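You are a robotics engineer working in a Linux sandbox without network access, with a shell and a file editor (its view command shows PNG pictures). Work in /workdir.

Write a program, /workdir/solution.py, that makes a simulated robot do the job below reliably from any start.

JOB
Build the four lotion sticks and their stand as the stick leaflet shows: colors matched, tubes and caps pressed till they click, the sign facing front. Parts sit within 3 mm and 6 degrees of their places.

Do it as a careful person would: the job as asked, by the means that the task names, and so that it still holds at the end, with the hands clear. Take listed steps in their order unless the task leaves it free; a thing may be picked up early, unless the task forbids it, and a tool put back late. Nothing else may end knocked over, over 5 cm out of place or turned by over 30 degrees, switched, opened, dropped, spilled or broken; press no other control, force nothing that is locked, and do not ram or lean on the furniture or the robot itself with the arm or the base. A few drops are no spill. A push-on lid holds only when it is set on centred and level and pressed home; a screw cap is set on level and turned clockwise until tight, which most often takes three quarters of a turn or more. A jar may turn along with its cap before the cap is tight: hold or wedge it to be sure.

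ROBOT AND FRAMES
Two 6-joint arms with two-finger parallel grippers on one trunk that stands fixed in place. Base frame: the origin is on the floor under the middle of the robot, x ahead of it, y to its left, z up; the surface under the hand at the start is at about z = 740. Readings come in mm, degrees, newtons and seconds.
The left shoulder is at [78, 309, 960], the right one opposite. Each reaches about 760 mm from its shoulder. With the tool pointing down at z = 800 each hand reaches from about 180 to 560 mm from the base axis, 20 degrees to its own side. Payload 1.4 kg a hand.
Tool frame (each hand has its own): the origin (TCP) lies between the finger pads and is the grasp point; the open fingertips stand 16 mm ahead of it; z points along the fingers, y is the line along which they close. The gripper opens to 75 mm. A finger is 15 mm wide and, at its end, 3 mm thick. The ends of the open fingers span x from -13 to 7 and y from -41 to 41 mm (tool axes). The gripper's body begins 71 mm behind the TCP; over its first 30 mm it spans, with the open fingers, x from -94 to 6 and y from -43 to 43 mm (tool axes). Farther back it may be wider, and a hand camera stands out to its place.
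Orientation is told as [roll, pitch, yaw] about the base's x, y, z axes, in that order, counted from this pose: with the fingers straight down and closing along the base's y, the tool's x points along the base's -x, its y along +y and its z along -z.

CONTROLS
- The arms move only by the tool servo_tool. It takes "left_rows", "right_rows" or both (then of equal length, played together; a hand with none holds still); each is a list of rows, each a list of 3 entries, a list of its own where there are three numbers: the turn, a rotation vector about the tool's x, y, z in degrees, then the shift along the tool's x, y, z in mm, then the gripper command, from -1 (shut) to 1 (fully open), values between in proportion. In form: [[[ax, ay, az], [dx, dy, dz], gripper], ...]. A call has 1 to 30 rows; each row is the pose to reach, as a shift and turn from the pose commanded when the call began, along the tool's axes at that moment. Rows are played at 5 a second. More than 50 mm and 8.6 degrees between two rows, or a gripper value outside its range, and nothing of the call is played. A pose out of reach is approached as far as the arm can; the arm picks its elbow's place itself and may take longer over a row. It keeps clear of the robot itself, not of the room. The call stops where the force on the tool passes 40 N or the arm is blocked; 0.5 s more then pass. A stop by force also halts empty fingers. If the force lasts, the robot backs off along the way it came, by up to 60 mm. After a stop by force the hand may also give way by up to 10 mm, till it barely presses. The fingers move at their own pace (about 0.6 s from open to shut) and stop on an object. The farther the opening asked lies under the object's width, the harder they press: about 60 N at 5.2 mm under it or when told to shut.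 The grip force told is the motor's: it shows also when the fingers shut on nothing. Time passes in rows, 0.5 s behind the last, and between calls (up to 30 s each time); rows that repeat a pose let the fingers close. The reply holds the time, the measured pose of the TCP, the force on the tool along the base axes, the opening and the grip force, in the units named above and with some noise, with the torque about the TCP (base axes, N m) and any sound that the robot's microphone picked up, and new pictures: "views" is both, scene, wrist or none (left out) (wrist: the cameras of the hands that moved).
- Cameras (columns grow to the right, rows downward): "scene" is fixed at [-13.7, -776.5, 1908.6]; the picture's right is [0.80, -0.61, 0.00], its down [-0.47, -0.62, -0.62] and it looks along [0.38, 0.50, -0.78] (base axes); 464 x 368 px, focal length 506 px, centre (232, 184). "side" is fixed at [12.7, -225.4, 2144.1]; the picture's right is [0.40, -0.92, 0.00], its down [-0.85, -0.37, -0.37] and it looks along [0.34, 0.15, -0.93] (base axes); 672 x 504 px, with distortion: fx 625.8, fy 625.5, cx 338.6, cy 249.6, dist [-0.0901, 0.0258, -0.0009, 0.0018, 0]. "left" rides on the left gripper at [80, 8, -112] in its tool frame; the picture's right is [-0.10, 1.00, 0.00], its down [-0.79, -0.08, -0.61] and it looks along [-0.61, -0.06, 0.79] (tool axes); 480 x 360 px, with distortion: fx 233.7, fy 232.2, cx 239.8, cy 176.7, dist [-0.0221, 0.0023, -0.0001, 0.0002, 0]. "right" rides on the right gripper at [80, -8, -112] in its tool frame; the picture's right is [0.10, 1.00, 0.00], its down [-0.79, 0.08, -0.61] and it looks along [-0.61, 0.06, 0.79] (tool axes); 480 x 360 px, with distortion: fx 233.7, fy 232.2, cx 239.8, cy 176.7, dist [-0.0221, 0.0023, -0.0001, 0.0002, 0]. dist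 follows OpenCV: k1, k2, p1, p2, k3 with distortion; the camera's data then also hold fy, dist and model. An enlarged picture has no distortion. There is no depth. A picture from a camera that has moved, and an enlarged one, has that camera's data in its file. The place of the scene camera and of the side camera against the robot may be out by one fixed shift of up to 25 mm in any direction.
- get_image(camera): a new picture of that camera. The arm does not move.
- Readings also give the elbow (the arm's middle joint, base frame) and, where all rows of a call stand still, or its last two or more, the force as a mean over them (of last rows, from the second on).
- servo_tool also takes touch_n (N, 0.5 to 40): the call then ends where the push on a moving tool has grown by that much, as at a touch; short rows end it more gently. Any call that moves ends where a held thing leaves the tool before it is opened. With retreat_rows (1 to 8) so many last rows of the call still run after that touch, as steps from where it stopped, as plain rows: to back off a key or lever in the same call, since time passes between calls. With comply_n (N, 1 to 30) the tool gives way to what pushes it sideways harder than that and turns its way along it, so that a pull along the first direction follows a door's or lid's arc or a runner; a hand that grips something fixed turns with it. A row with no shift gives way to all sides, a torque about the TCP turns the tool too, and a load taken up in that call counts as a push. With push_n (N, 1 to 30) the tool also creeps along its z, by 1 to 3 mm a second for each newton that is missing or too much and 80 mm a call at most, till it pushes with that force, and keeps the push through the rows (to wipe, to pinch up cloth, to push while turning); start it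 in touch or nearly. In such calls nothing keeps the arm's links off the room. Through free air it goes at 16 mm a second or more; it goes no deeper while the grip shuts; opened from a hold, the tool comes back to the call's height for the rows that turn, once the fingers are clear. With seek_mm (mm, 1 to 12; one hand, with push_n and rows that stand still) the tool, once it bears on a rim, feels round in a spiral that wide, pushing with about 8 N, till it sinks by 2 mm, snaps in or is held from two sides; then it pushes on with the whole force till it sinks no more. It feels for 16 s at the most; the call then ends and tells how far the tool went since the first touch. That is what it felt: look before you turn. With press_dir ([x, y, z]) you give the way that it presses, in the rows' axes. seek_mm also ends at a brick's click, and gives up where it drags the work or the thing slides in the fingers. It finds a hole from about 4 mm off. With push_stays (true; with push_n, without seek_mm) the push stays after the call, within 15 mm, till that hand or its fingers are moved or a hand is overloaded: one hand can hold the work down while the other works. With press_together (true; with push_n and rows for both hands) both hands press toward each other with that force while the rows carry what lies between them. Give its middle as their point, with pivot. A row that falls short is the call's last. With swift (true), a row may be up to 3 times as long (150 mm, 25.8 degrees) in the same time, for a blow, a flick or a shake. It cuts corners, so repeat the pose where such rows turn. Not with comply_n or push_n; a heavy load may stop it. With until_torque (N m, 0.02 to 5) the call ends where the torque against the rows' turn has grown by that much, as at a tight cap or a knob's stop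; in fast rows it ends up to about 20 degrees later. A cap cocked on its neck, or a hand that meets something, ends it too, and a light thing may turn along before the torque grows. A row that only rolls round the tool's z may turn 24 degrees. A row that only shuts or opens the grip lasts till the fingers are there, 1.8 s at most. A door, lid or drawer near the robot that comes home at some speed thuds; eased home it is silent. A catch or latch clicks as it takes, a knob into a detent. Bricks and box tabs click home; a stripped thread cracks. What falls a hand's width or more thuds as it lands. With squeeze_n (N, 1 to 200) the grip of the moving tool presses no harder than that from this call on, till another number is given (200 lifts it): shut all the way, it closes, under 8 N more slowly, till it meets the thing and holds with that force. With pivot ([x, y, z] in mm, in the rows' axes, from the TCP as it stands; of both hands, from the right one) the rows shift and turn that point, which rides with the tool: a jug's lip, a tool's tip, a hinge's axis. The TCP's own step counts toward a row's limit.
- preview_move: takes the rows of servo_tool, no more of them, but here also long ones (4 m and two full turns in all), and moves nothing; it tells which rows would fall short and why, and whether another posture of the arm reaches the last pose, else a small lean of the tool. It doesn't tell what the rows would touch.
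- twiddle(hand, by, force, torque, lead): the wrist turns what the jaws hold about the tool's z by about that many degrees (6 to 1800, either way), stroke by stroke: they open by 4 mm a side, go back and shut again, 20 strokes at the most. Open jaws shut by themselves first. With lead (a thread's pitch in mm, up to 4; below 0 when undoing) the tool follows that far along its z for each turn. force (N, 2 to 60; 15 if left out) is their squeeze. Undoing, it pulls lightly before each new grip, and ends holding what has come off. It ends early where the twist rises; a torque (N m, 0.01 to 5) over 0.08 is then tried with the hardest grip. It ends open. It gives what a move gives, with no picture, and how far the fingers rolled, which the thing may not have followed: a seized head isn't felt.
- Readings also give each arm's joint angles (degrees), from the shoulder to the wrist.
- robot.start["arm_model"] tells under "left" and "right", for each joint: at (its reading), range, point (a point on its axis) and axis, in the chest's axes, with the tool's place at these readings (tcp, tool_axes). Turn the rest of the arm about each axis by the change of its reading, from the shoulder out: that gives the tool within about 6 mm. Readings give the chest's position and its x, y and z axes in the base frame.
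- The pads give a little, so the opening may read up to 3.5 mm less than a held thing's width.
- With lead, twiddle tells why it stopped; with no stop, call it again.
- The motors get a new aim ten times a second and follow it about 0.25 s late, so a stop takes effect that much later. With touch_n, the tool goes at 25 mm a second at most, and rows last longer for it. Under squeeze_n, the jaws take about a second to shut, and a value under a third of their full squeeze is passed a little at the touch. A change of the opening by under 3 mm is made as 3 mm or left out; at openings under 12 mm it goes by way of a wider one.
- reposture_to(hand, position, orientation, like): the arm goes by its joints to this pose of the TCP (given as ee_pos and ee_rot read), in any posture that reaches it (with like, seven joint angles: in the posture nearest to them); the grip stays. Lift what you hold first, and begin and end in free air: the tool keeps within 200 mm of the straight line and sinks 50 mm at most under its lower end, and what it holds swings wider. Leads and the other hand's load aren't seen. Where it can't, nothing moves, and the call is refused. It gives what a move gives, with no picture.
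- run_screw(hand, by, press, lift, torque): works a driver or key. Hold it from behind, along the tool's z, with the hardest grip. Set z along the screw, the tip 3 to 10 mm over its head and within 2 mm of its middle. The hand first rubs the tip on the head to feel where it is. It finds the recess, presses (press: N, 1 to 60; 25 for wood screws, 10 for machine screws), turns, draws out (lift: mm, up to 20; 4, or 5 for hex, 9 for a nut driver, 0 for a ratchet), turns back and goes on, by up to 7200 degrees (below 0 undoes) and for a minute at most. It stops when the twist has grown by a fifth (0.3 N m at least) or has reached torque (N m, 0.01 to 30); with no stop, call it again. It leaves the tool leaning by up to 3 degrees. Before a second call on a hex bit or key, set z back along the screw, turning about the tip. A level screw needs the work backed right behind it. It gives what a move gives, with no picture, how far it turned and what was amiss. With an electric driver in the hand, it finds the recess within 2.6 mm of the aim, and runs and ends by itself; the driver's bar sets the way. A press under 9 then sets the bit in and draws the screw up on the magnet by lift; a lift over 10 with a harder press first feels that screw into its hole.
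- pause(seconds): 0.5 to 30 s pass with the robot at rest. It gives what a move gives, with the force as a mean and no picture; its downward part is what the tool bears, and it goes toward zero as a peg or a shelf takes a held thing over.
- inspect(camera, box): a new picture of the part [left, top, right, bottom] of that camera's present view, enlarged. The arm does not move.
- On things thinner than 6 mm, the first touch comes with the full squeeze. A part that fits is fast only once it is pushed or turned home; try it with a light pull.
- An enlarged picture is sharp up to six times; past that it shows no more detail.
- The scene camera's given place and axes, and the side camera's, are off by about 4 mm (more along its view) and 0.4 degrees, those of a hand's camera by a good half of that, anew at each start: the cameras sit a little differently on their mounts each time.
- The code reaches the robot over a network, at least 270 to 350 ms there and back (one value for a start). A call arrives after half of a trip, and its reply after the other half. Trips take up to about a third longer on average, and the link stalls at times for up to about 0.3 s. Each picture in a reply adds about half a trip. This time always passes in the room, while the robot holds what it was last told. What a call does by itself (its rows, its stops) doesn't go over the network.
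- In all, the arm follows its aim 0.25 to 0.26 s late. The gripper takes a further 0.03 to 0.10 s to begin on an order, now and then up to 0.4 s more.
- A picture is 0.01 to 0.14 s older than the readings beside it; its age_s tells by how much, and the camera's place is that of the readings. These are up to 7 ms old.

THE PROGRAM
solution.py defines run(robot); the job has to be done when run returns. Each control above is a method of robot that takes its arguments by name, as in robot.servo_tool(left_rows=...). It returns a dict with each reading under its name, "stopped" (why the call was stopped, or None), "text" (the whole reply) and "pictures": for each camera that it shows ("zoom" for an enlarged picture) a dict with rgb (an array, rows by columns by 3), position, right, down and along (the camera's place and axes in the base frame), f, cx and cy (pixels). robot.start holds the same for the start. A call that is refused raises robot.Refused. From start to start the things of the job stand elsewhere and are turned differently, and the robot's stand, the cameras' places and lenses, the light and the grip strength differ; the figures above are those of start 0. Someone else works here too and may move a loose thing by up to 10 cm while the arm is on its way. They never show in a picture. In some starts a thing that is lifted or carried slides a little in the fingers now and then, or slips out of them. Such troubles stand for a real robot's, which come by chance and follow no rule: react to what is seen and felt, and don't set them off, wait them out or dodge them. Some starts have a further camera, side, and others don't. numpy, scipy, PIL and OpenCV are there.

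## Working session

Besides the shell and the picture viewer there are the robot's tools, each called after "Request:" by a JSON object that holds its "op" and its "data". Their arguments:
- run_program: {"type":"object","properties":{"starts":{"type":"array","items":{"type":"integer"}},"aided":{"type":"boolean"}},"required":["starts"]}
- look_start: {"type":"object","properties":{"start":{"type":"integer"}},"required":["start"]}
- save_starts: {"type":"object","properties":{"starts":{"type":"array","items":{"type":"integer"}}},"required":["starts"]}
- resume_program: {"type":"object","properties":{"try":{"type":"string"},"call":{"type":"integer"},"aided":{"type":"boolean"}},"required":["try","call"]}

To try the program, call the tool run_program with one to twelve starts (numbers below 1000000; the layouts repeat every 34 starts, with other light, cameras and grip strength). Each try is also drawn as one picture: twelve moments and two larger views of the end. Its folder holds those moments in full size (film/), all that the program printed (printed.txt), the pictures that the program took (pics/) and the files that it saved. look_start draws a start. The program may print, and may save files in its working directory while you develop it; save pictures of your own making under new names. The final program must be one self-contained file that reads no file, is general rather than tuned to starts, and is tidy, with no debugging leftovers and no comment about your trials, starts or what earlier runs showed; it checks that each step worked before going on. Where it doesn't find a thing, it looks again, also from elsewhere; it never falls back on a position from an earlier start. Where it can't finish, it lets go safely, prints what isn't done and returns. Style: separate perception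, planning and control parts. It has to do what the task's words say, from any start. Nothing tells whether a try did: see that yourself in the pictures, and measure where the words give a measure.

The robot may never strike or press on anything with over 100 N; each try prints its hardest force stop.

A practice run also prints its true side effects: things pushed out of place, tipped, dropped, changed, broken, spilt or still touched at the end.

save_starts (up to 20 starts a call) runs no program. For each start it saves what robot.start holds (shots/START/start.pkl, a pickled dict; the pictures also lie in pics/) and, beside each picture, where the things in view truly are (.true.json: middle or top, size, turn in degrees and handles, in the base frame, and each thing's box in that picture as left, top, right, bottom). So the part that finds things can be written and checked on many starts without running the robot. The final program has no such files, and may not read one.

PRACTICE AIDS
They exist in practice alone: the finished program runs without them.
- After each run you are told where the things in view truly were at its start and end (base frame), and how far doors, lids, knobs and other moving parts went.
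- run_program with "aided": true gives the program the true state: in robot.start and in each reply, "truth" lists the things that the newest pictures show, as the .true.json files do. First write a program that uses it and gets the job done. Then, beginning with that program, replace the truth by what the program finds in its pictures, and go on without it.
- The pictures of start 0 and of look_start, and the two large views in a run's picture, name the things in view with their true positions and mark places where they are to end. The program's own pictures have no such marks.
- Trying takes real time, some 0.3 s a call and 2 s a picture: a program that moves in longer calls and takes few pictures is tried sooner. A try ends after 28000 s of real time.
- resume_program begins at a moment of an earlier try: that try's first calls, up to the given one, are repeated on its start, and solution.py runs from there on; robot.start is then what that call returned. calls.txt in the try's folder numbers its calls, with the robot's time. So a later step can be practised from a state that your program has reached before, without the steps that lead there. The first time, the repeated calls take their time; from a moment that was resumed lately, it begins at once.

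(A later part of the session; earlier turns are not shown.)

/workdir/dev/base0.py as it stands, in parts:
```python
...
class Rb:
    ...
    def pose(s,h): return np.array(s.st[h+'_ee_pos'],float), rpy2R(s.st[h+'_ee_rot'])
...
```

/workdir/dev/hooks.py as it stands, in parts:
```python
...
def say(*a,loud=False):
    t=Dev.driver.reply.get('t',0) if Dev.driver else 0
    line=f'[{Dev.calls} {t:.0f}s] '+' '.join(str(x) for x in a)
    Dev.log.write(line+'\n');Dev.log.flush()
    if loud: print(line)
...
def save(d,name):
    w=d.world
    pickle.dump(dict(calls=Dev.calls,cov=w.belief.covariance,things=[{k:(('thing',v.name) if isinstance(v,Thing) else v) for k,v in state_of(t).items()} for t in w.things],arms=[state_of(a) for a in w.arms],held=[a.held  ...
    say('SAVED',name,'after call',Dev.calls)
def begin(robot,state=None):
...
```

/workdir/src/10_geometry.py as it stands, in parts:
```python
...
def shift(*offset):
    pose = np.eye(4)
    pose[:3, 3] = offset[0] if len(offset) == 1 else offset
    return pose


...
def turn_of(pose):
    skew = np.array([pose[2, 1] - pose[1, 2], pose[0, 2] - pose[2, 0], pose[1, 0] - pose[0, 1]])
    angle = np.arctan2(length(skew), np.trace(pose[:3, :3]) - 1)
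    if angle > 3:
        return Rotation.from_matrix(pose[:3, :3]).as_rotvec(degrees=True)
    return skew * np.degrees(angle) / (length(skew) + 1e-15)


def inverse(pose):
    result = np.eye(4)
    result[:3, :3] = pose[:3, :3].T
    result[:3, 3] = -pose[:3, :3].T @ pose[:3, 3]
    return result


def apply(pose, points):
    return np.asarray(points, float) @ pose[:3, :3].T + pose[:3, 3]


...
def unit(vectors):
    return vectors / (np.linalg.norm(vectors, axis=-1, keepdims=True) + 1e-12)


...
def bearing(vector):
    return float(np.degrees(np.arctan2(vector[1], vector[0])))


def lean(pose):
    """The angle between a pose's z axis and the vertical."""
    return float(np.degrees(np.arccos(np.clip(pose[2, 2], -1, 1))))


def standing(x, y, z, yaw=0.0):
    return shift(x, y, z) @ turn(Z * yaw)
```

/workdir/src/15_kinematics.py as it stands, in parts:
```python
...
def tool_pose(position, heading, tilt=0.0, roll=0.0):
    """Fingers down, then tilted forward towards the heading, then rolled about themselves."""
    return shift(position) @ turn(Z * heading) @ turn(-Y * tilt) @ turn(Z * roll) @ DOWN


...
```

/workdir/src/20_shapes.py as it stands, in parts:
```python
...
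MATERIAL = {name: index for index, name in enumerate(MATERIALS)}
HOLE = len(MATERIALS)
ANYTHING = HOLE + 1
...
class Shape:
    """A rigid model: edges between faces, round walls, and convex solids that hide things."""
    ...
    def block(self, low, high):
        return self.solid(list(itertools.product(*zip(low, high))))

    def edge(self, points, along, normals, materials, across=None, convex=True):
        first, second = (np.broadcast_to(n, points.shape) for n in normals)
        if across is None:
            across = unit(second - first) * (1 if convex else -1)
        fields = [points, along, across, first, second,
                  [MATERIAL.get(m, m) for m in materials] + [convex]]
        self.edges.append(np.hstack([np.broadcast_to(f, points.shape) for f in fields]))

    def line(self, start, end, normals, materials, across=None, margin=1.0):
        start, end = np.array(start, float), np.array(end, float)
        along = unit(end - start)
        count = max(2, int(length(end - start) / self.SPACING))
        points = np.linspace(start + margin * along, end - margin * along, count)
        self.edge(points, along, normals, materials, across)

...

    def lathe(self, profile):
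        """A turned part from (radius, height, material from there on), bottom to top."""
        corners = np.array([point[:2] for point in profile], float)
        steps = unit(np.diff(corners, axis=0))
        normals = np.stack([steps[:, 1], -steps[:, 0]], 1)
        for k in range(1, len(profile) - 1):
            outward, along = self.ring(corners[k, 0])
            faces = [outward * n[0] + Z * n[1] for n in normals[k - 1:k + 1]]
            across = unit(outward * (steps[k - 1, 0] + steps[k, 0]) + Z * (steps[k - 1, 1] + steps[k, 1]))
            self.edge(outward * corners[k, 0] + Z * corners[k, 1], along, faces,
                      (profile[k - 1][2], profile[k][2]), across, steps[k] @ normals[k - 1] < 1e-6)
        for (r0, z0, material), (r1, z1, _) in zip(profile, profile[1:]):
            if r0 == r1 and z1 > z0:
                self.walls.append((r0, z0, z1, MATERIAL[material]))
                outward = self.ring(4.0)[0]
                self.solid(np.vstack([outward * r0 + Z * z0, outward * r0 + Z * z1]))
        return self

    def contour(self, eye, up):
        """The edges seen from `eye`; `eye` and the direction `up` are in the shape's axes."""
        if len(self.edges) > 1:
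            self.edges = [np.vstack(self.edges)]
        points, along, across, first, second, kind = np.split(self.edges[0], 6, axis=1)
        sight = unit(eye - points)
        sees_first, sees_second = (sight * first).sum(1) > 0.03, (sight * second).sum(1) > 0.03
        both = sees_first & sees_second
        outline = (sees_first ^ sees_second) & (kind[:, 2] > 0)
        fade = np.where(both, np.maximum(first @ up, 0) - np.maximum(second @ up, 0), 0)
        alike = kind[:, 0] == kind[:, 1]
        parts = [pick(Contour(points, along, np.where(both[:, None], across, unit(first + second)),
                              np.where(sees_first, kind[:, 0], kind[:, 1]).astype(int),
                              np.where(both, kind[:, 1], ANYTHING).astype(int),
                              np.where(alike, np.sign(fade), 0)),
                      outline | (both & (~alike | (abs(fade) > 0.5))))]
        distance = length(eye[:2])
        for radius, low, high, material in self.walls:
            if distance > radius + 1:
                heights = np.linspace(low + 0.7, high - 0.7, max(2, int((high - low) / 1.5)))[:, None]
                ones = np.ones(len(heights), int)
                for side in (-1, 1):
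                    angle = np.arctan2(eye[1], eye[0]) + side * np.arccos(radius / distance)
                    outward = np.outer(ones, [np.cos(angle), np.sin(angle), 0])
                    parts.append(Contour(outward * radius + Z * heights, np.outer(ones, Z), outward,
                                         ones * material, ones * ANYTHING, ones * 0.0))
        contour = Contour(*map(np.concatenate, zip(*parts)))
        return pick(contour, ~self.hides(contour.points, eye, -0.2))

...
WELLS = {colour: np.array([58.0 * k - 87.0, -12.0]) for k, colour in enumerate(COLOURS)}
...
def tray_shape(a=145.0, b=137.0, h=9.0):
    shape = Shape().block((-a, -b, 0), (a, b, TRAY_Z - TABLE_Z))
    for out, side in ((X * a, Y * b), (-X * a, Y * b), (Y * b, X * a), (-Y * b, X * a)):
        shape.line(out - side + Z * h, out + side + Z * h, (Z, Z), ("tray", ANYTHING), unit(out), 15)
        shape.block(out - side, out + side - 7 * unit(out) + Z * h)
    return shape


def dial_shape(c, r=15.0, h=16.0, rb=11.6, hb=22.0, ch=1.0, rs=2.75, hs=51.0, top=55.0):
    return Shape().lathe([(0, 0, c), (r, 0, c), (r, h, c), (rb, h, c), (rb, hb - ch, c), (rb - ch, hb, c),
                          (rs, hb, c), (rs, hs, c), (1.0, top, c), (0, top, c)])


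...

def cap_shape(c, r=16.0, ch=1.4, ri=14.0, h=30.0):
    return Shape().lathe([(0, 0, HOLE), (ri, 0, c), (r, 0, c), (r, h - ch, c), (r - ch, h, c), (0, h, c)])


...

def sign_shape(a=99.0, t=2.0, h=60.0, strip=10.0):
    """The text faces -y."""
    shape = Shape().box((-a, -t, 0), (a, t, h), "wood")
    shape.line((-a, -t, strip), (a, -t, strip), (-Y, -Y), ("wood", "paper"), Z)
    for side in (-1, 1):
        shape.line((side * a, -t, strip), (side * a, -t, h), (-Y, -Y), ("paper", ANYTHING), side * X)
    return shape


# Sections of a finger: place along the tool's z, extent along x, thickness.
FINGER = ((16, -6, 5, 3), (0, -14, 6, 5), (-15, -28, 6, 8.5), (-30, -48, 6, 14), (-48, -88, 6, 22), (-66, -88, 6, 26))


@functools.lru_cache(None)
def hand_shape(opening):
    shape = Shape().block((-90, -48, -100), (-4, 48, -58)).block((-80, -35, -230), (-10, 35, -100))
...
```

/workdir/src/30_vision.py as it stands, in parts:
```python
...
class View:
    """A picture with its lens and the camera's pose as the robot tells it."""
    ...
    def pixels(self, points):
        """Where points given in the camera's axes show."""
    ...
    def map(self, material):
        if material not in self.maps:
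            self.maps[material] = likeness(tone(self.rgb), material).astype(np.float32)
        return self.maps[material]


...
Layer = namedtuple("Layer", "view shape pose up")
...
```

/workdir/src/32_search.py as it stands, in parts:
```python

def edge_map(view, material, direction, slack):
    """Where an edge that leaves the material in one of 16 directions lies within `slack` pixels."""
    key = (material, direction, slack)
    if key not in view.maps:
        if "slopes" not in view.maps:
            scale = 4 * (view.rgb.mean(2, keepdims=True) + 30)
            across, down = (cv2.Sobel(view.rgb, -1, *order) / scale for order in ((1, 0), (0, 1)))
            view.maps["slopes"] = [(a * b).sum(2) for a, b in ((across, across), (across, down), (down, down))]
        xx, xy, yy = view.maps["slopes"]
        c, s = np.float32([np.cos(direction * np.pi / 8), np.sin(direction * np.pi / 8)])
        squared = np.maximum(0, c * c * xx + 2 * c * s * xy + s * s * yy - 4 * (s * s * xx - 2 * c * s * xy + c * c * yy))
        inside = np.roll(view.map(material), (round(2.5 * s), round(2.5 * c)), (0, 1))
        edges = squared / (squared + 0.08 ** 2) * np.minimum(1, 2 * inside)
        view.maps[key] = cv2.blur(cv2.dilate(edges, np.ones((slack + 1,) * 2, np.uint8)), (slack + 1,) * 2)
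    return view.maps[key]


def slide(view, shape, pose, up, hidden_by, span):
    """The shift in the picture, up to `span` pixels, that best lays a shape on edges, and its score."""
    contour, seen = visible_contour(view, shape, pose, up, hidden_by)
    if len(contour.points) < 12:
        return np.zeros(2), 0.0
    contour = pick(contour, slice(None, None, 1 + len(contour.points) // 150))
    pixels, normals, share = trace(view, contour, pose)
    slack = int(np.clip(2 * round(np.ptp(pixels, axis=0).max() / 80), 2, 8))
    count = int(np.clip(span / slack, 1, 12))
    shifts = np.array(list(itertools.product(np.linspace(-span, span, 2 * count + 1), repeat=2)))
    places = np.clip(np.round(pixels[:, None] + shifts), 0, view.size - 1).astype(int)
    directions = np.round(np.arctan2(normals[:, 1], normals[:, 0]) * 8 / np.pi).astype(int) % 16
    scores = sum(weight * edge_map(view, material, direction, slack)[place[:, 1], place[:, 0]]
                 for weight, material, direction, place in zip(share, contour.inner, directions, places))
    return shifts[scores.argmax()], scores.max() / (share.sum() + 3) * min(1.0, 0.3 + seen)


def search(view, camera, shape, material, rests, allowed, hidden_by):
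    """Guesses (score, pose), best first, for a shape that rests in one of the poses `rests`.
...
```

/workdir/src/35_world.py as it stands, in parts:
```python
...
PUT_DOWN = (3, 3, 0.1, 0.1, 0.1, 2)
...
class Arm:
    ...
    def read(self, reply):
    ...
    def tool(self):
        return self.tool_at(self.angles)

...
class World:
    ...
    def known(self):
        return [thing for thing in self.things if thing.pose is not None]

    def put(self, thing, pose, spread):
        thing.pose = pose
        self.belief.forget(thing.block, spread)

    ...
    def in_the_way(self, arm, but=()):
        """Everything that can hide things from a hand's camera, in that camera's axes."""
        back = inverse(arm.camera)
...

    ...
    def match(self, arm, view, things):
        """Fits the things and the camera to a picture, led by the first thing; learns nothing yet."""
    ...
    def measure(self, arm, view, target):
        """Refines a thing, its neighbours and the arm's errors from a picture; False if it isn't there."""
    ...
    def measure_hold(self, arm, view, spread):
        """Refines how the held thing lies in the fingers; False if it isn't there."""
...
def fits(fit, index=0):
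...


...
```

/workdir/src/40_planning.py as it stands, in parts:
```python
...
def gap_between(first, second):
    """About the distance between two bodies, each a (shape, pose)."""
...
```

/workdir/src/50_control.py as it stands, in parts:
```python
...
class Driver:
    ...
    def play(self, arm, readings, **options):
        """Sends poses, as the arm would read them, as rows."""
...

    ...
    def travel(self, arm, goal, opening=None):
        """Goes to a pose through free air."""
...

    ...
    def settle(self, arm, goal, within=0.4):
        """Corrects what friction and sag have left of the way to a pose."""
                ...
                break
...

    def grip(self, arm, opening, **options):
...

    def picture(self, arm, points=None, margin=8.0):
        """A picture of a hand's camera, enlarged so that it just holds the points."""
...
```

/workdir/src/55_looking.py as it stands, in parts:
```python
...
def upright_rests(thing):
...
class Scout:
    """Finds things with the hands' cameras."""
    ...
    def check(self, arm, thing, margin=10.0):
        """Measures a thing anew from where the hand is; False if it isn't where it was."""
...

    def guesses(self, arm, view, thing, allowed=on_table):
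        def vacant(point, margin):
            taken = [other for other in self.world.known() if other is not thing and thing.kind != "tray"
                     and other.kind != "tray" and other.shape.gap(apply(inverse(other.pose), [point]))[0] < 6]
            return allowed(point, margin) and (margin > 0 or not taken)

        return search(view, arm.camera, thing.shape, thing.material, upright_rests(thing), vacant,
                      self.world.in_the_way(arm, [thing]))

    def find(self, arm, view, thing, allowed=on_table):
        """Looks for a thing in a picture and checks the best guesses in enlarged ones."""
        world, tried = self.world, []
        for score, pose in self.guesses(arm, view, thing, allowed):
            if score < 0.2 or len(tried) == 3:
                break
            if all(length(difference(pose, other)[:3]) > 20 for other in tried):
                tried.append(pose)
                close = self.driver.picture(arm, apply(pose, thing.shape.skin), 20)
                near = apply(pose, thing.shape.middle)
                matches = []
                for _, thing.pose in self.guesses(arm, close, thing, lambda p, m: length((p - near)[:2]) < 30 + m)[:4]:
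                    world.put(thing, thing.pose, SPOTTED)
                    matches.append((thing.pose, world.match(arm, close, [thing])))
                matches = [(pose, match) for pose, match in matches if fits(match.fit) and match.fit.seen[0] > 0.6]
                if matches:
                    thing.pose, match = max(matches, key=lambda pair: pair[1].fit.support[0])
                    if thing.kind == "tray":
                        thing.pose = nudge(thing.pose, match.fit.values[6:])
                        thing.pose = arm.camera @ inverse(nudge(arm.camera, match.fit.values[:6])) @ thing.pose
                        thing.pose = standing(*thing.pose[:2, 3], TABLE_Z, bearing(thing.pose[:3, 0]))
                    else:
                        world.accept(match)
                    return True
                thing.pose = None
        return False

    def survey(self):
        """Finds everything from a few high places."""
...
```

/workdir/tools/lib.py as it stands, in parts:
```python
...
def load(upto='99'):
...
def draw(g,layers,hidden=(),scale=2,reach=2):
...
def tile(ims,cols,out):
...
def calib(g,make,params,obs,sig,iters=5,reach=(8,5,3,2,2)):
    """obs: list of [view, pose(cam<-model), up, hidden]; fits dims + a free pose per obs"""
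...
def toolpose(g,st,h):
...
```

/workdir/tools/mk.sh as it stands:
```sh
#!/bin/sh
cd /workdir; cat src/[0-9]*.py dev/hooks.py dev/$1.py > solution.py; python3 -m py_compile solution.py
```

Request:
{"op": "run_program", "data": {"starts": [6]}}

```text
start 6: the program ran to its end; ended at 54 s after 42 calls; force stops 0; side effects: none; picture: runs/007_start6/film.png
truly, at the start (base frame, mm): counter stand middle [488.0, -65.0, 755.0], turned -85.0 degrees; purple twist dial middle [490.0, 216.0, 772.0], turned -85.0 degrees; purple balm refill middle [564.0, -514.0, 774.0], turned -82.0 degrees; green twist dial middle [478.0, 348.0, 772.0], turned -85.0 degrees; green balm refill middle [547.0, -383.0, 774.0], turned -82.0 degrees; orange twist dial middle [496.0, 151.0, 772.0], turned -85.0 degrees; orange balm refill middle [555.0, -449.0, 774.0], turned -82.0 degrees; blue twist dial middle [484.0, 282.0, 772.0], turned -85.0 degrees; blue balm refill middle [538.0, -318.0, 774.0], turned -82.0 degrees; slotted post middle [652.0, 315.0, 820.0], turned -85.0 degrees; slotted post middle [661.0, 215.0, 820.0], turned -85.0 degrees; wooden sign middle [645.0, -403.0, 775.0], turned -82.0 degrees; purple tube middle [559.0, 289.0, 771.0], turned -85.0 degrees; purple cap middle [463.0, -328.0, 760.0], turned -82.0 degrees; green tube middle [571.0, 158.0, 771.0], turned -85.0 degrees; green cap middle [481.0, -459.0, 760.0], turned -82.0 degrees
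truly, at the end (base frame, mm): counter stand middle [488.0, -65.0, 755.0], turned -85.0 degrees; purple twist dial middle [490.0, 216.0, 772.0], turned -85.0 degrees; purple balm refill middle [564.0, -514.0, 774.0], turned -82.0 degrees; green twist dial middle [478.0, 348.0, 772.0], turned -85.0 degrees; green balm refill middle [547.0, -383.0, 774.0], turned -82.0 degrees; orange twist dial middle [496.0, 151.0, 772.0], turned -85.0 degrees; orange balm refill middle [555.0, -449.0, 774.0], turned -82.0 degrees; blue twist dial middle [484.0, 282.0, 772.0], turned -85.0 degrees; blue balm refill middle [538.0, -318.0, 774.0], turned -82.0 degrees; slotted post middle [652.0, 315.0, 820.0], turned -85.0 degrees; slotted post middle [661.0, 215.0, 820.0], turned -85.0 degrees; wooden sign middle [645.0, -403.0, 775.0], turned -82.0 degrees; purple tube middle [559.0, 289.0, 771.0], turned -85.0 degrees; purple cap middle [463.0, -328.0, 760.0], turned -82.0 degrees; green tube middle [571.0, 158.0, 771.0], turned -85.0 degrees; green cap middle [481.0, -459.0, 760.0], turned -82.0 degrees
missing [] 55.23231816291809
```

```bash
cd /workdir && grep -v "fit[0-9]" runs/007_start6/dev.txt | cut -c1-200; ls runs/007_start6 runs/007_start6/fit | head -20 | tr '\n' ' '; grep fit runs/007_start6/dev.txt | cut -c1-60 | awk '{print $3,$4,$5}' | tr '\n' ' '
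```

```text
[3 3s]   servo l n=6 last=[  6.1 164.6 -34.2]  -> [301.7 301.5 999.6] F [3.3 0.4 0.6] w 75.0 0.0 
[5 7s]   servo l n=8 last=[ -66.9 -261.7  -21.8]  -> [ 367.5   39.4 1021.1] F [-4.9  3.  -1.5] w 75.0 0.0 
[8 14s]   servo l n=7 last=[ 67.6 219.7 -29. ]  -> [ 351.5  270.9 1033.2] F [2.1 0.5 2.7] w 75.0 0.0 
[22 28s]   servo l n=4 last=[-74.    2.1 -17.9]  -> [ 416.4  266.9 1059.5] F [ 3.  -0.6  1. ] w 75.0 0.1 
[25 32s]   servo l n=5 last=[135.   77.2  -9.1]  -> [ 302.5  352.  1002.2] F [-1.7 -0.9 -2.3] w 75.0 0.1 
[26 34s]   servo r n=5 last=[  49.9 -115.1  -32.5]  -> [ 298.3 -301.4 1000.7] F [ 3.3 -0.8  1. ] w 75.0 0.0 
[28 36s]   servo r n=6 last=[-71.1 161.6 -19.9]  -> [ 368.6 -137.7 1017.7] F [-2.3 -2.  -1. ] w 75.0 0.0 
[30 40s]   servo r n=7 last=[  67.4 -219.9  -31. ]  -> [ 352.  -367.9 1035. ] F [ 1.5 -0.5 -0.4] w 75.0 0.1 
[42 54s]   servo r n=3 last=[58.6 23.3 29.9]  -> [ 298.7 -351.6 1001.9] F [ 2.7 -1.6  1.3] w 75.0 0.1 
[42 54s]     stand [483.  -68.9 740. ] yaw -85.5 lean 0.1
[42 54s]     left tray [569.5 252.6 740. ] yaw -85.3 lean 0.0
[42 54s]     right tray [ 499.2 -425.   740. ] yaw -84.0 lean 0.0
[42 54s]     purple dial [486.9 213.  745. ] yaw -0.3 lean 0.0
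[42 54s]     green dial [474.8 345.5 745. ] yaw -0.6 lean 0.0
[42 54s]     orange dial [492.7 146.9 745. ] yaw 0.0 lean 0.0
[42 54s]     blue dial [480.8 279.3 745. ] yaw -0.1 lean 0.0
[42 54s]     purple tube [554.3 286.2 745. ] yaw 0.1 lean 0.0
[42 54s]     green tube [566.4 154.3 745. ] yaw 0.1 lean 0.0
[42 54s]     orange tube [548.3 352.1 745. ] yaw -0.0 lean 0.0
[42 54s]     blue tube [560.3 220.5 745. ] yaw 0.0 lean 0.0
[42 54s]     purple refill [ 560.4 -521.9  745. ] yaw -0.1 lean 0.0
[42 54s]     green refill [ 542.2 -389.7  745. ] yaw -0.0 lean 0.0
[42 54s]     orange refill [ 551.3 -455.7  745. ] yaw -0.0 lean 0.0
[42 54s]     blue refill [ 533.2 -323.7  745. ] yaw 0.0 lean 0.0
[42 54s]     purple cap [ 457.7 -333.9  745. ] yaw 0.0 lean 0.0
[42 54s]     green cap [ 475.6 -465.5  745. ] yaw 0.0 lean 0.0
[42 54s]     orange cap [ 466.6 -399.8  745. ] yaw -0.0 lean 0.0
[42 54s]     blue cap [ 484.4 -531.4  745. ] yaw -0.0 lean 0.0
[42 54s]     first post [654.9 212.4 745. ] yaw 2.0 lean 0.0
[42 54s]     second post [646.8 311.5 745. ] yaw 93.4 lean 0.0
[42 54s]     sign [425.3 -31.2 745. ] yaw 94.6 lean 0.0
[42 54s]     left [ 0.1  0.9  0.6  1.9  1.6  4.1  2.9 -5.2  4.1 -0.1  0.  -0.2 -0.1 -0.1  0.  -0.5 -0.2 -0.8 -0.1 -0.1 -0. ]
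[42 54s]     right [ -0.8   0.9  -0.6  -1.3  -2.9  -0.6 -15.2  -7.9   7.2  -0.   -0.2   0.6   0.   -0.2  -0.    0.2  -0.1  -0.1   0.   -0.1   0. ]
[42 54s] SAVED survey after call 42
runs/007_start6: calls.txt dev.txt film film.png fit pics printed.txt solution.py survey.state  runs/007_start6/fit: 0001.jpg 0001.pkl 0002.jpg 0002.pkl 0003.jpg 0003.pkl 0004.jpg 0004.pkl fit1 stand:0.94/0.98 | fit2 stand:0.76/0.98 | fit3 stand:0.53/0.98 | fit4 stand:0.39/0.98 | fit5 stand:0.90/0.79 | fit6 left tray:0.95/0.82 fit7 left tray:0.95/0.82 fit8 left tray:0.95/0.82 fit9 left tray:0.96/0.81 fit10 purple dial:0.84/1.00 fit11 green dial:0.74/1.00 fit12 orange dial:0.69/1.00 fit13 blue dial:0.80/1.00 fit14 purple tube:0.75/1.00 fit15 purple tube:0.75/1.00 fit16 green tube:0.27/1.00 fit17 green tube:0.79/0.55 fit18 green tube:0.79/0.55 fit19 orange tube:0.73/1.00 fit20 orange tube:0.73/1.00 fit21 orange tube:0.73/1.00 fit22 blue tube:0.75/1.00 fit23 blue tube:0.75/1.00 fit24 first post:0.79/1.00 fit25 first post:0.60/1.00 fit26 first post:0.79/1.00 fit27 first post:0.41/1.00 fit28 second post:0.75/1.00 fit29 second post:0.73/1.00 fit30 second post:0.80/1.00 fit31 second post:0.37/1.00 fit32 stand:0.98/0.24 orange fit33 stand:0.98/0.24 orange fit34 green tube:0.76/1.00 fit35 green tube:0.76/1.00 fit36 green tube:0.76/1.00 fit37 stand:0.85/1.00 purple fit38 stand:0.85/0.94 green fit39 right tray:0.66/0.66 fit40 right tray:0.28/0.90 fit41 purple cap:0.84/1.00 fit42 green cap:0.79/1.00 fit43 orange cap:0.73/1.00 fit44 blue cap:0.88/1.00 fit45 purple refill:0.76/1.00 fit46 green refill:0.75/1.00 fit47 orange refill:0.75/0.99 fit48 blue refill:0.73/1.00 fit49 sign:0.51/0.49 | fit50 sign:0.54/0.70 | fit51 sign:0.28/0.44 | fit52 sign:0.27/0.60 | 
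```

```bash
cd /workdir && python3 tools/mont.py /tmp/m.png 4 1 runs/007_start6/fit/{0001,0012,0016,0024,0030,0039,0040,0043,0046,0050,0021,0037}.jpg
```

```text
(no output)
```

View /tmp/m.png

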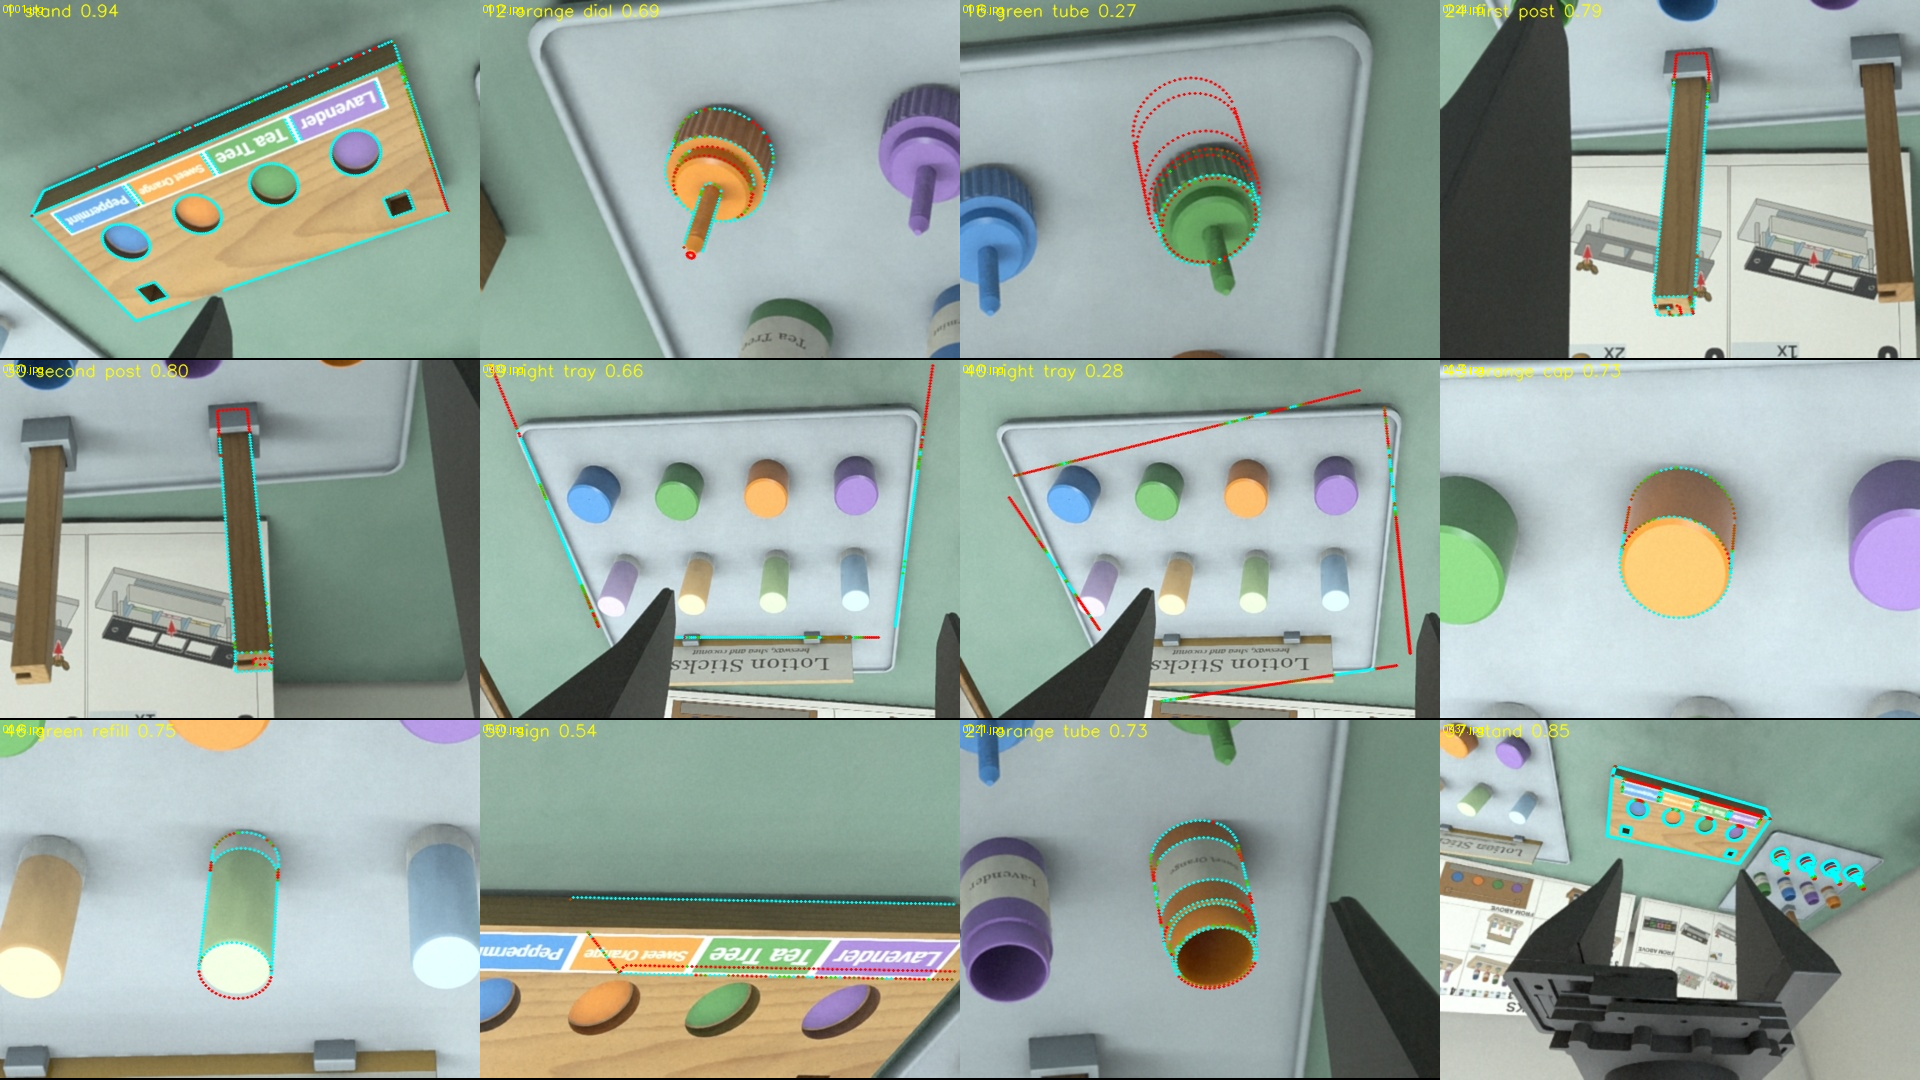

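```bash
cd /workdir && cat > /tmp/t7.py <<'E'
import sys;sys.path.insert(0,'/workdir/tools')
from lib import *
g=load();globals().update(g)
np.set_printoptions(precision=2,suppress=True,linewidth=200)
def dial(c,r=15.0,h=16.0,rb=11.6,hb=22.0,ch=1.0,rs=2.75,hs=51.0,top=55.0,rt=1.0):
    return Shape().lathe([(0,0,c),(r,0,c),(r,h,c),(rb,h,c),(rb,hb-ch,c),(rb-ch,hb,c),(rs,hb,c),(rs,hs,c),(rt,top,c),(0,top,c)])
def tube(c,r=15.0,z1=9.5,z2=31.5,hn=41.5,rn=13.3,ri=12.4,h=52.0,rp=15.1):
    return Shape().lathe([(0,0,HOLE),(ri,0,c),(r,0,c),(r,z1,"paper"),(r,z2,c),(r,hn,c),(rn,hn,c),(rn,h,c),(ri,h,HOLE),(0,h,HOLE)])
def refill(c,r=11.5,z1=9.0,h=58.0,rc=11.6):
    c='pale '+c
    return Shape().lathe([(0,0,"grey"),(rc,0,"grey"),(rc,z1,c),(r,z1+.3,c),(r,h,c),(0,h,c)])
G={}
def gain(run,h):
    v=View(pickle.load(open(f'runs/{run}/{"L8" if h=="left" else "R8"}.pkl','rb'))['pic']);return np.array([115,146,130])/np.median(v.rgb[:40,150:330].reshape(-1,3),0)
ims=[]
for make,kind,files,h,c,sig in((dial,'dial',['dial0z','dial1z'],'left','purple',dict(r=.01,h=2,rb=1,hb=2,ch=.5,rs=.5,hs=2,top=2)),(tube,'tube',['tube0z','tube1z'],'left','blue',dict(r=.01,z1=2,z2=2,hn=2,rn=1,ri=1,h=2)),
     (refill,'refill',['ref0z'],'right','green',dict(r=.01,z1=1,h=3,rc=.5)),(cap_shape,'cap',['cap0z'],'right','orange',dict(r=.01,ch=.5,h=2))):
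    import inspect
    P={k:p.default for k,p in inspect.signature(make).parameters.items() if k!='c'};S=make(c);obs=[]
    for run in('004_start4','004_start38'):
        for f in files:
            d=pickle.load(open(f'runs/{run}/{f}.pkl','rb'));v=View(d['pic'],gain(run,h));hid=[(hand_shape(75),inverse(v.pose)@toolpose(g,d['st'],h))]
            T=search(v,v.pose,S,MATERIAL[c if kind!='refill' else 'pale '+c],[standing(0,0,745)],lambda p,m:True,hid)[0][1]
            obs.append([v,inverse(v.pose)@T,v.pose[2,:3],hid,(c,)])
    for f in sorted(glob.glob('runs/007_start6/fit/*.pkl')):
        d=pickle.load(open(f,'rb'))
        if d['names'][0].endswith(kind) and d['support'][0]>.65 and d['seen'][0]>.9: obs.append([View(d['pic'],d['gain']),d['poses'][0],d['up'],[],(d['names'][0].split()[0],)])
    P=calib(g,make,P,obs,sig,iters=5,reach=(16,10,5,3,2))
    for o in (obs[:2] if len(files)>1 else obs[:1]): ims.append(draw(g,[Layer(o[0],make(*o[4],**P),o[1],o[2])],o[3],scale=1.33))
tile(ims,3,'/tmp/m.png')
E
python3 /tmp/t7.py
```

```text
{'r': '15.00±0.01', 'h': '16.29±0.13', 'rb': '11.53±0.02', 'hb': '23.21±0.17', 'ch': '0.75±0.09', 'rs': '2.78±0.02', 'hs': '51.26±0.50', 'top': '55.51±0.23'} [0.69 0.61]
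{'r': '15.00±0.01', 'z1': '9.34±0.06', 'z2': '30.95±0.09', 'hn': '40.74±0.10', 'rn': '13.30±0.02', 'ri': '12.37±0.02', 'h': '50.90±0.10'} [0.75 0.46]
{'r': '11.50±0.01', 'z1': '10.33±0.09', 'h': '56.81±0.19', 'rc': '11.46±0.04'} [0.88 0.58]
{'r': '16.00±0.01', 'ch': '1.39±0.19', 'h': '30.15±0.15'} [0.81 0.39]
```

View /tmp/m.png

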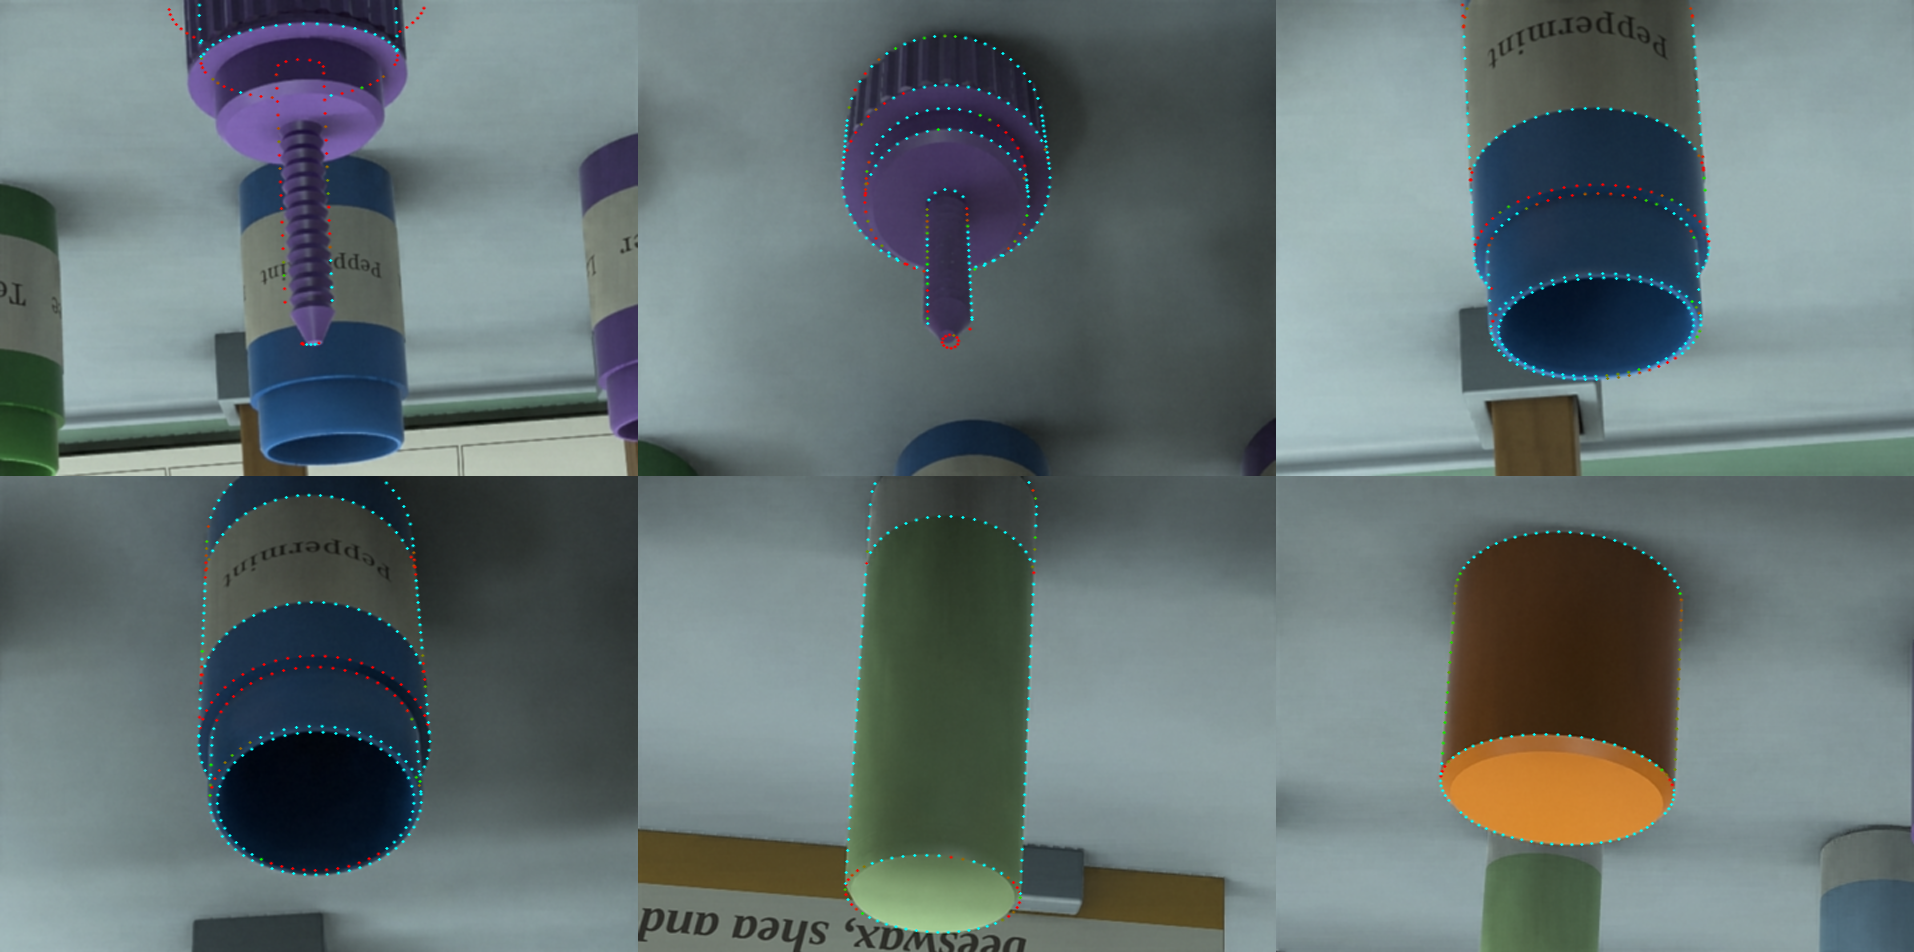

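```bash
cd /workdir && python3 - <<'E'
s=open('src/20_shapes.py').read()
s=s.replace('''    def edge(self, points, along, normals, materials, across=None, convex=True):''','''    def edge(self, points, along, normals, materials, across=None, convex=True, faint=False):''')
s=s.replace('''        fields = [points, along, across, first, second,
                  [MATERIAL.get(m, m) for m in materials] + [convex]]''','''        fields = [points, along, across, first, second,
                  [MATERIAL.get(m, m) for m in materials] + [convex + 2 * faint]]''')
s=s.replace("    def lathe(self, profile):","    def lathe(self, profile, faint=()):")
s=s.replace('''bottom to top."""
        corners''','''bottom to top.

        Rims at the heights `faint` show only where they are part of the outline.
        """
        corners''')
s=s.replace("across, steps[k] @ normals[k - 1] < 1e-6)","across, steps[k] @ normals[k - 1] < 1e-6,\n                      corners[k, 1] in faint)")
s=s.replace("        both = sees_first & sees_second\n","        both = sees_first & sees_second & (kind[:, 2] < 2)\n").replace("& (kind[:, 2] > 0)","& (kind[:, 2] % 2 > 0)")
s=s.replace('("tray", ANYTHING), unit(out), 15)','("tray", "mat"), unit(out), 15)')
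i=s.index("def dial_shape");j=s.index("def cap_shape")
s=s[:i]+'''def dial_shape(c, r=15.0, h=16.0, rb=11.5, hb=23.0, ch=0.9, rs=2.7, hs=51.0, top=55.0):
    return Shape().lathe([(0, 0, c), (r, 0, c), (r, h, c), (rb, h, c), (rb, hb - ch, c), (rb - ch, hb, c),
                          (rs, hb, c), (rs, hs, c), (1.0, top, c), (0, top, c)], [top, hb - ch])


def tube_shape(c, r=15.2, z1=9.5, z2=31.5, hn=42.0, rn=13.5, ri=12.55, h=52.0):
    return Shape().lathe([(0, 0, HOLE), (ri, 0, c), (r, 0, c), (r, z1, "paper"), (r, z2, c), (r, hn, c),
                          (rn, hn, c), (rn, h, c), (ri, h, HOLE), (0, h, HOLE)], [hn])


def refill_shape(c, r=11.6, z1=10.3, h=57.3):
    c = "pale " + c
    return Shape().lathe([(0, 0, "grey"), (r, 0, "grey"), (r, z1, c), (r, h, c), (0, h, c)])


'''+s[j:]
s=s.replace("[top, hb - ch])","[top])")
i=s.index("def sign_shape");j=s.index("# Sections of a finger")
s=s[:i]+'''def sign_shape(a=99.0, t=2.0, h=60.0, strip=10.0):
    """The text faces -y."""
    shape = Shape().block((-a, -t, 0), (a, t, h))
    shape.line((-a, -t, strip), (a, -t, strip), (-Y, -Y), ("wood", "paper"), Z)
    shape.line((-a, -t, h), (a, -t, h), (-Y, Z), ("paper", "wood"))
    shape.line((-a, t, h), (a, t, h), (Y, Z), ("wood", "wood"))
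    for side in (-1, 1):
        shape.line((-a, side * t, 0), (a, side * t, 0), (side * Y, -Z), ("wood", "wood"))
        shape.line((side * a, t, 0), (side * a, t, h), (Y, side * X), ("wood", "wood"))
        for low, high, face in ((0, strip, "wood"), (strip, h, "paper")):
            shape.line((side * a, -t, low), (side * a, -t, high), (-Y, side * X), (face, "wood"))
    return shape


'''+s[j:]
open('src/20_shapes.py','w').write(s)
s=open('src/32_search.py').read()
s=s.replace('''def edge_map(view, material, direction, slack):
    """Where an edge that leaves the material in one of 16 directions lies within `slack` pixels."""
    key = (material, direction, slack)''','''def edge_map(view, inner, outer, direction, slack):
    """Where an edge from one material to another, in one of 16 directions, lies within `slack` pixels."""
    key = (inner, outer, direction, slack)''')
s=s.replace('''        inside = np.roll(view.map(material), (round(2.5 * s), round(2.5 * c)), (0, 1))
        edges = squared / (squared + 0.08 ** 2) * np.minimum(1, 2 * inside)
''','''        edges = squared / (squared + 0.08 ** 2)
        for material, by in ((inner, 2.5), (outer, -2.5)):
            if material < HOLE:
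                edges *= np.minimum(1, 2 * np.roll(view.map(material), (round(by * s), round(by * c)), (0, 1)))
''')
s=s.replace('''    scores = sum(weight * edge_map(view, material, direction, slack)[place[:, 1], place[:, 0]]
                 for weight, material, direction, place in zip(share, contour.inner, directions, places))''','''    scores = sum(weight * edge_map(view, *kind, slack)[place[:, 1], place[:, 0]]
                 for weight, place, *kind in zip(share, places, contour.inner, contour.outer, directions))''')
open('src/32_search.py','w').write(s)
s=open('src/55_looking.py').read()
i=s.index("    def guesses");j=s.index("    def find")
s=s[:i]+'''    def guesses(self, arm, view, thing, allowed=on_table):
        others = [(other.shape, other.pose) for other in self.world.known()
                  if other is not thing and "tray" not in (thing.kind, other.kind)]
        found = search(view, arm.camera, thing.shape, thing.material, upright_rests(thing), allowed,
                       self.world.in_the_way(arm, [thing]))
        return [(score, pose) for score, pose in found
                if all(gap_between((thing.shape, pose), other) > -4 for other in others)]

'''+s[j:]
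s=s.replace("if fits(match.fit) and match.fit.seen[0] > 0.6]","if match.fit.support[0] > 0.62 and match.fit.seen[0] > 0.6]")
open('src/55_looking.py','w').write(s)
E
cat > dev/x.py <<'E'
PAD=np.array([-2.,0,6])
def T(x): return x[:3,3]
def approach(d,sc,arm,thing,grasp_of,opening,back=45):
    d.travel(arm,grasp_of()@shift(0,0,-back),opening)
    say('check',sc.check(arm,thing),T(thing.pose))
    d.line(arm,grasp_of()@shift(0,0,-back),grasp_of(),rest=1)
    d.settle(arm,grasp_of(),1.0)
def take(d,sc,arm,thing,height,heading,tilt,opening,squeeze,lift=60):
    w=d.world
    approach(d,sc,arm,thing,lambda:tool_pose(T(thing.pose)+Z*height,heading,tilt)@shift(-PAD),opening)
    d.grip(arm,0,squeeze_n=squeeze)
    arm.hold=inverse(arm.camera)@thing.pose;arm.held=thing;thing.pose=None
    say('grasp0',T(arm.grasp),turn_of(arm.grasp))
    d.line(arm,shift(Z*lift)@arm.tool,rest=1)
    hold(d,arm)
def hold(d,arm):
    ok=d.world.measure_hold(arm,d.picture(arm,apply(arm.tool@arm.grasp,arm.held.shape.skin),5),(2,2,2,1,4,1))
    say('hold',ok,T(arm.grasp),turn_of(arm.grasp),'world',T(arm.tool@arm.grasp),'lean',round(lean(arm.tool@arm.grasp),1))
def over(arm,point,heading):
    """tool pose that stands the held round part upright at point"""
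    g=arm.grasp;P=standing(*point)@inverse(g)
    return standing(*point,heading-bearing(-P[:3,0]))@inverse(g)
def hover(d,sc,arm,target,point_of,heading,heights=(25,6)):
    for k,h in enumerate(heights):
        goal=over(arm,point_of()+Z*h,heading)
        if k==0: d.travel(arm,goal)
        else: d.line(arm,goal,rest=1)
        v=d.picture(arm);say('full',d.world.measure(arm,v,d.world.stand))
        pts=np.vstack([apply(arm.tool@arm.grasp,arm.held.shape.skin),point_of()+np.array([[25,25,-15],[-25,-25,-15],[25,-25,-15],[-25,25,-15]])])
        v=d.picture(arm,pts,5);d.world.measure_hold(arm,v,(1,1,1,1,2,1))
        say('target',d.world.measure(arm,v,target),'miss',T(arm.tool@arm.grasp)-point_of(),'lean',round(lean(arm.tool@arm.grasp),1))
    d.settle(arm,over(arm,point_of()+Z*heights[-1],heading))
    say('settled miss',T(arm.tool@arm.grasp)-point_of())
def release(d,arm,opening,spread=(1,1,2,2,2,1),back=45):
    th=arm.held;pose=arm.tool@arm.grasp
    d.grip(arm,opening,squeeze_n=200);arm.held=None;d.world.put(th,pose,spread)
    d.line(arm,shift(Z*back)@arm.tool,rest=1)
def rel(w,th): P=inverse(w.stand.pose)@th.pose;return f'{th.name} on stand {T(P)} lean {lean(P):.1f} yaw {bearing(P[:3,0]):.1f}'
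def push(d,arm,force,rows=3,**k):
    down=arm.tool[:3,:3].T@-Z
    return d.play(arm,[arm.reading]*rows,push_n=force,press_dir=down.tolist(),**k)
E
cat > dev/e6.py <<'E'
exec(open('/workdir/dev/x.py').read())
def run(robot):
    d=begin(robot);w=d.world;sc=Scout(d);L,R=w.arms
    sc.survey();say([(t.name,t.pose is not None and T(t.pose).round()) for t in w.trays+w.parts['sign']]);save(d,'survey')
    st=w.stand
    approach(d,sc,R,st,lambda:st.pose@tool_pose((0,-12,24),90,15)@shift(0,0,-16),55,60)
    d.picture(R)
    d.grip(R,0)
    g=inverse(st.pose)@R.tool
    goal=standing(300,0,740,-90)
    d.line(R,standing(310,st.pose[1,3],740,bearing(st.pose[:3,0]))@g,goal@g,rest=2)
    w.put(st,R.tool@inverse(g),PUT_DOWN);st.pose=standing(*T(st.pose)[:2],740,bearing(st.pose[:3,0]))
    d.grip(R,55);d.line(R,shift(Z*70)@R.tool,rest=1)
    say('stand',sc.check(R,st),T(st.pose),bearing(st.pose[:3,0]))
    d.travel(R,tool_pose((300,-350,1000),0));save(d,'stand')
    dial=w.parts['dial'][1]
    take(d,sc,L,dial,37,0,15,30,20)
    well=lambda:apply(st.pose,(*WELLS['green'],30))
    hover(d,sc,L,st,well,-10);save(d,'dial_hover')
    d.line(L,shift(-Z*25)@L.tool,pace=3,touch_n=4);hold(d,L)
    push(d,L,5);hold(d,L)
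    release(d,L,30)
    say(sc.check(L,dial,25),rel(w,dial));save(d,'dial')
    tube=w.parts['tube'][1]
    take(d,sc,L,tube,30,0,15,52,20)
    hover(d,sc,L,dial,lambda:T(dial.pose)+Z*23,-10,(45,5));save(d,'tube_hover')
    d.line(L,shift(-Z*25)@L.tool,pace=3,touch_n=4);hold(d,L)
    for f in(5,10,15,20,28):
        r=push(d,L,f,5);hold(d,L)
        if 'click' in r['text']: break
    release(d,L,45)
    say(sc.check(L,tube,25),rel(w,tube))
    d.travel(L,tool_pose((300,350,1000),0));save(d,'tube')
E
tools/mk.sh e6
```

```text
(no output)
```

Request:
{"op": "run_program", "data": {"starts": [6]}}

```text
start 6: the program ran to its end; ended at 184 s after 120 calls; force stops 0; side effects: none; picture: runs/008_start6/film.png
truly, at the start (base frame, mm): counter stand middle [488.0, -65.0, 755.0], turned -85.0 degrees; purple twist dial middle [490.0, 216.0, 772.0], turned -85.0 degrees; purple balm refill middle [564.0, -514.0, 774.0], turned -82.0 degrees; green twist dial middle [478.0, 348.0, 772.0], turned -85.0 degrees; green balm refill middle [547.0, -383.0, 774.0], turned -82.0 degrees; orange twist dial middle [496.0, 151.0, 772.0], turned -85.0 degrees; orange balm refill middle [555.0, -449.0, 774.0], turned -82.0 degrees; blue twist dial middle [484.0, 282.0, 772.0], turned -85.0 degrees; blue balm refill middle [538.0, -318.0, 774.0], turned -82.0 degrees; slotted post middle [652.0, 315.0, 820.0], turned -85.0 degrees; slotted post middle [661.0, 215.0, 820.0], turned -85.0 degrees; wooden sign middle [645.0, -403.0, 775.0], turned -82.0 degrees; purple tube middle [559.0, 289.0, 771.0], turned -85.0 degrees; purple cap middle [463.0, -328.0, 760.0], turned -82.0 degrees; green tube middle [571.0, 158.0, 771.0], turned -85.0 degrees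; green cap middle [481.0, -459.0, 760.0], turned -82.0 degrees
truly, at the end (base frame, mm): counter stand middle [335.0, -21.0, 755.0], turned -89.0 degrees; purple twist dial middle [490.0, 216.0, 772.0], turned -85.0 degrees; purple balm refill middle [564.0, -514.0, 774.0], turned -82.0 degrees; green twist dial middle [327.0, 18.0, 794.0], turned -90.0 degrees; green balm refill middle [547.0, -383.0, 774.0], turned -82.0 degrees; orange twist dial middle [496.0, 151.0, 772.0], turned -85.0 degrees; orange balm refill middle [555.0, -449.0, 774.0], turned -82.0 degrees; blue twist dial middle [484.0, 282.0, 772.0], turned -85.0 degrees; blue balm refill middle [538.0, -318.0, 774.0], turned -82.0 degrees; slotted post middle [652.0, 315.0, 820.0], turned -85.0 degrees; slotted post middle [661.0, 215.0, 820.0], turned -85.0 degrees; wooden sign middle [645.0, -403.0, 775.0], turned -82.0 degrees; purple tube middle [559.0, 289.0, 771.0], turned -85.0 degrees; purple cap middle [463.0, -328.0, 760.0], turned -82.0 degrees; green tube middle [331.0, 25.0, 809.0], turned -89.0 degrees; green cap middle [481.0, -459.0, 760.0], turned -82.0 degrees
```

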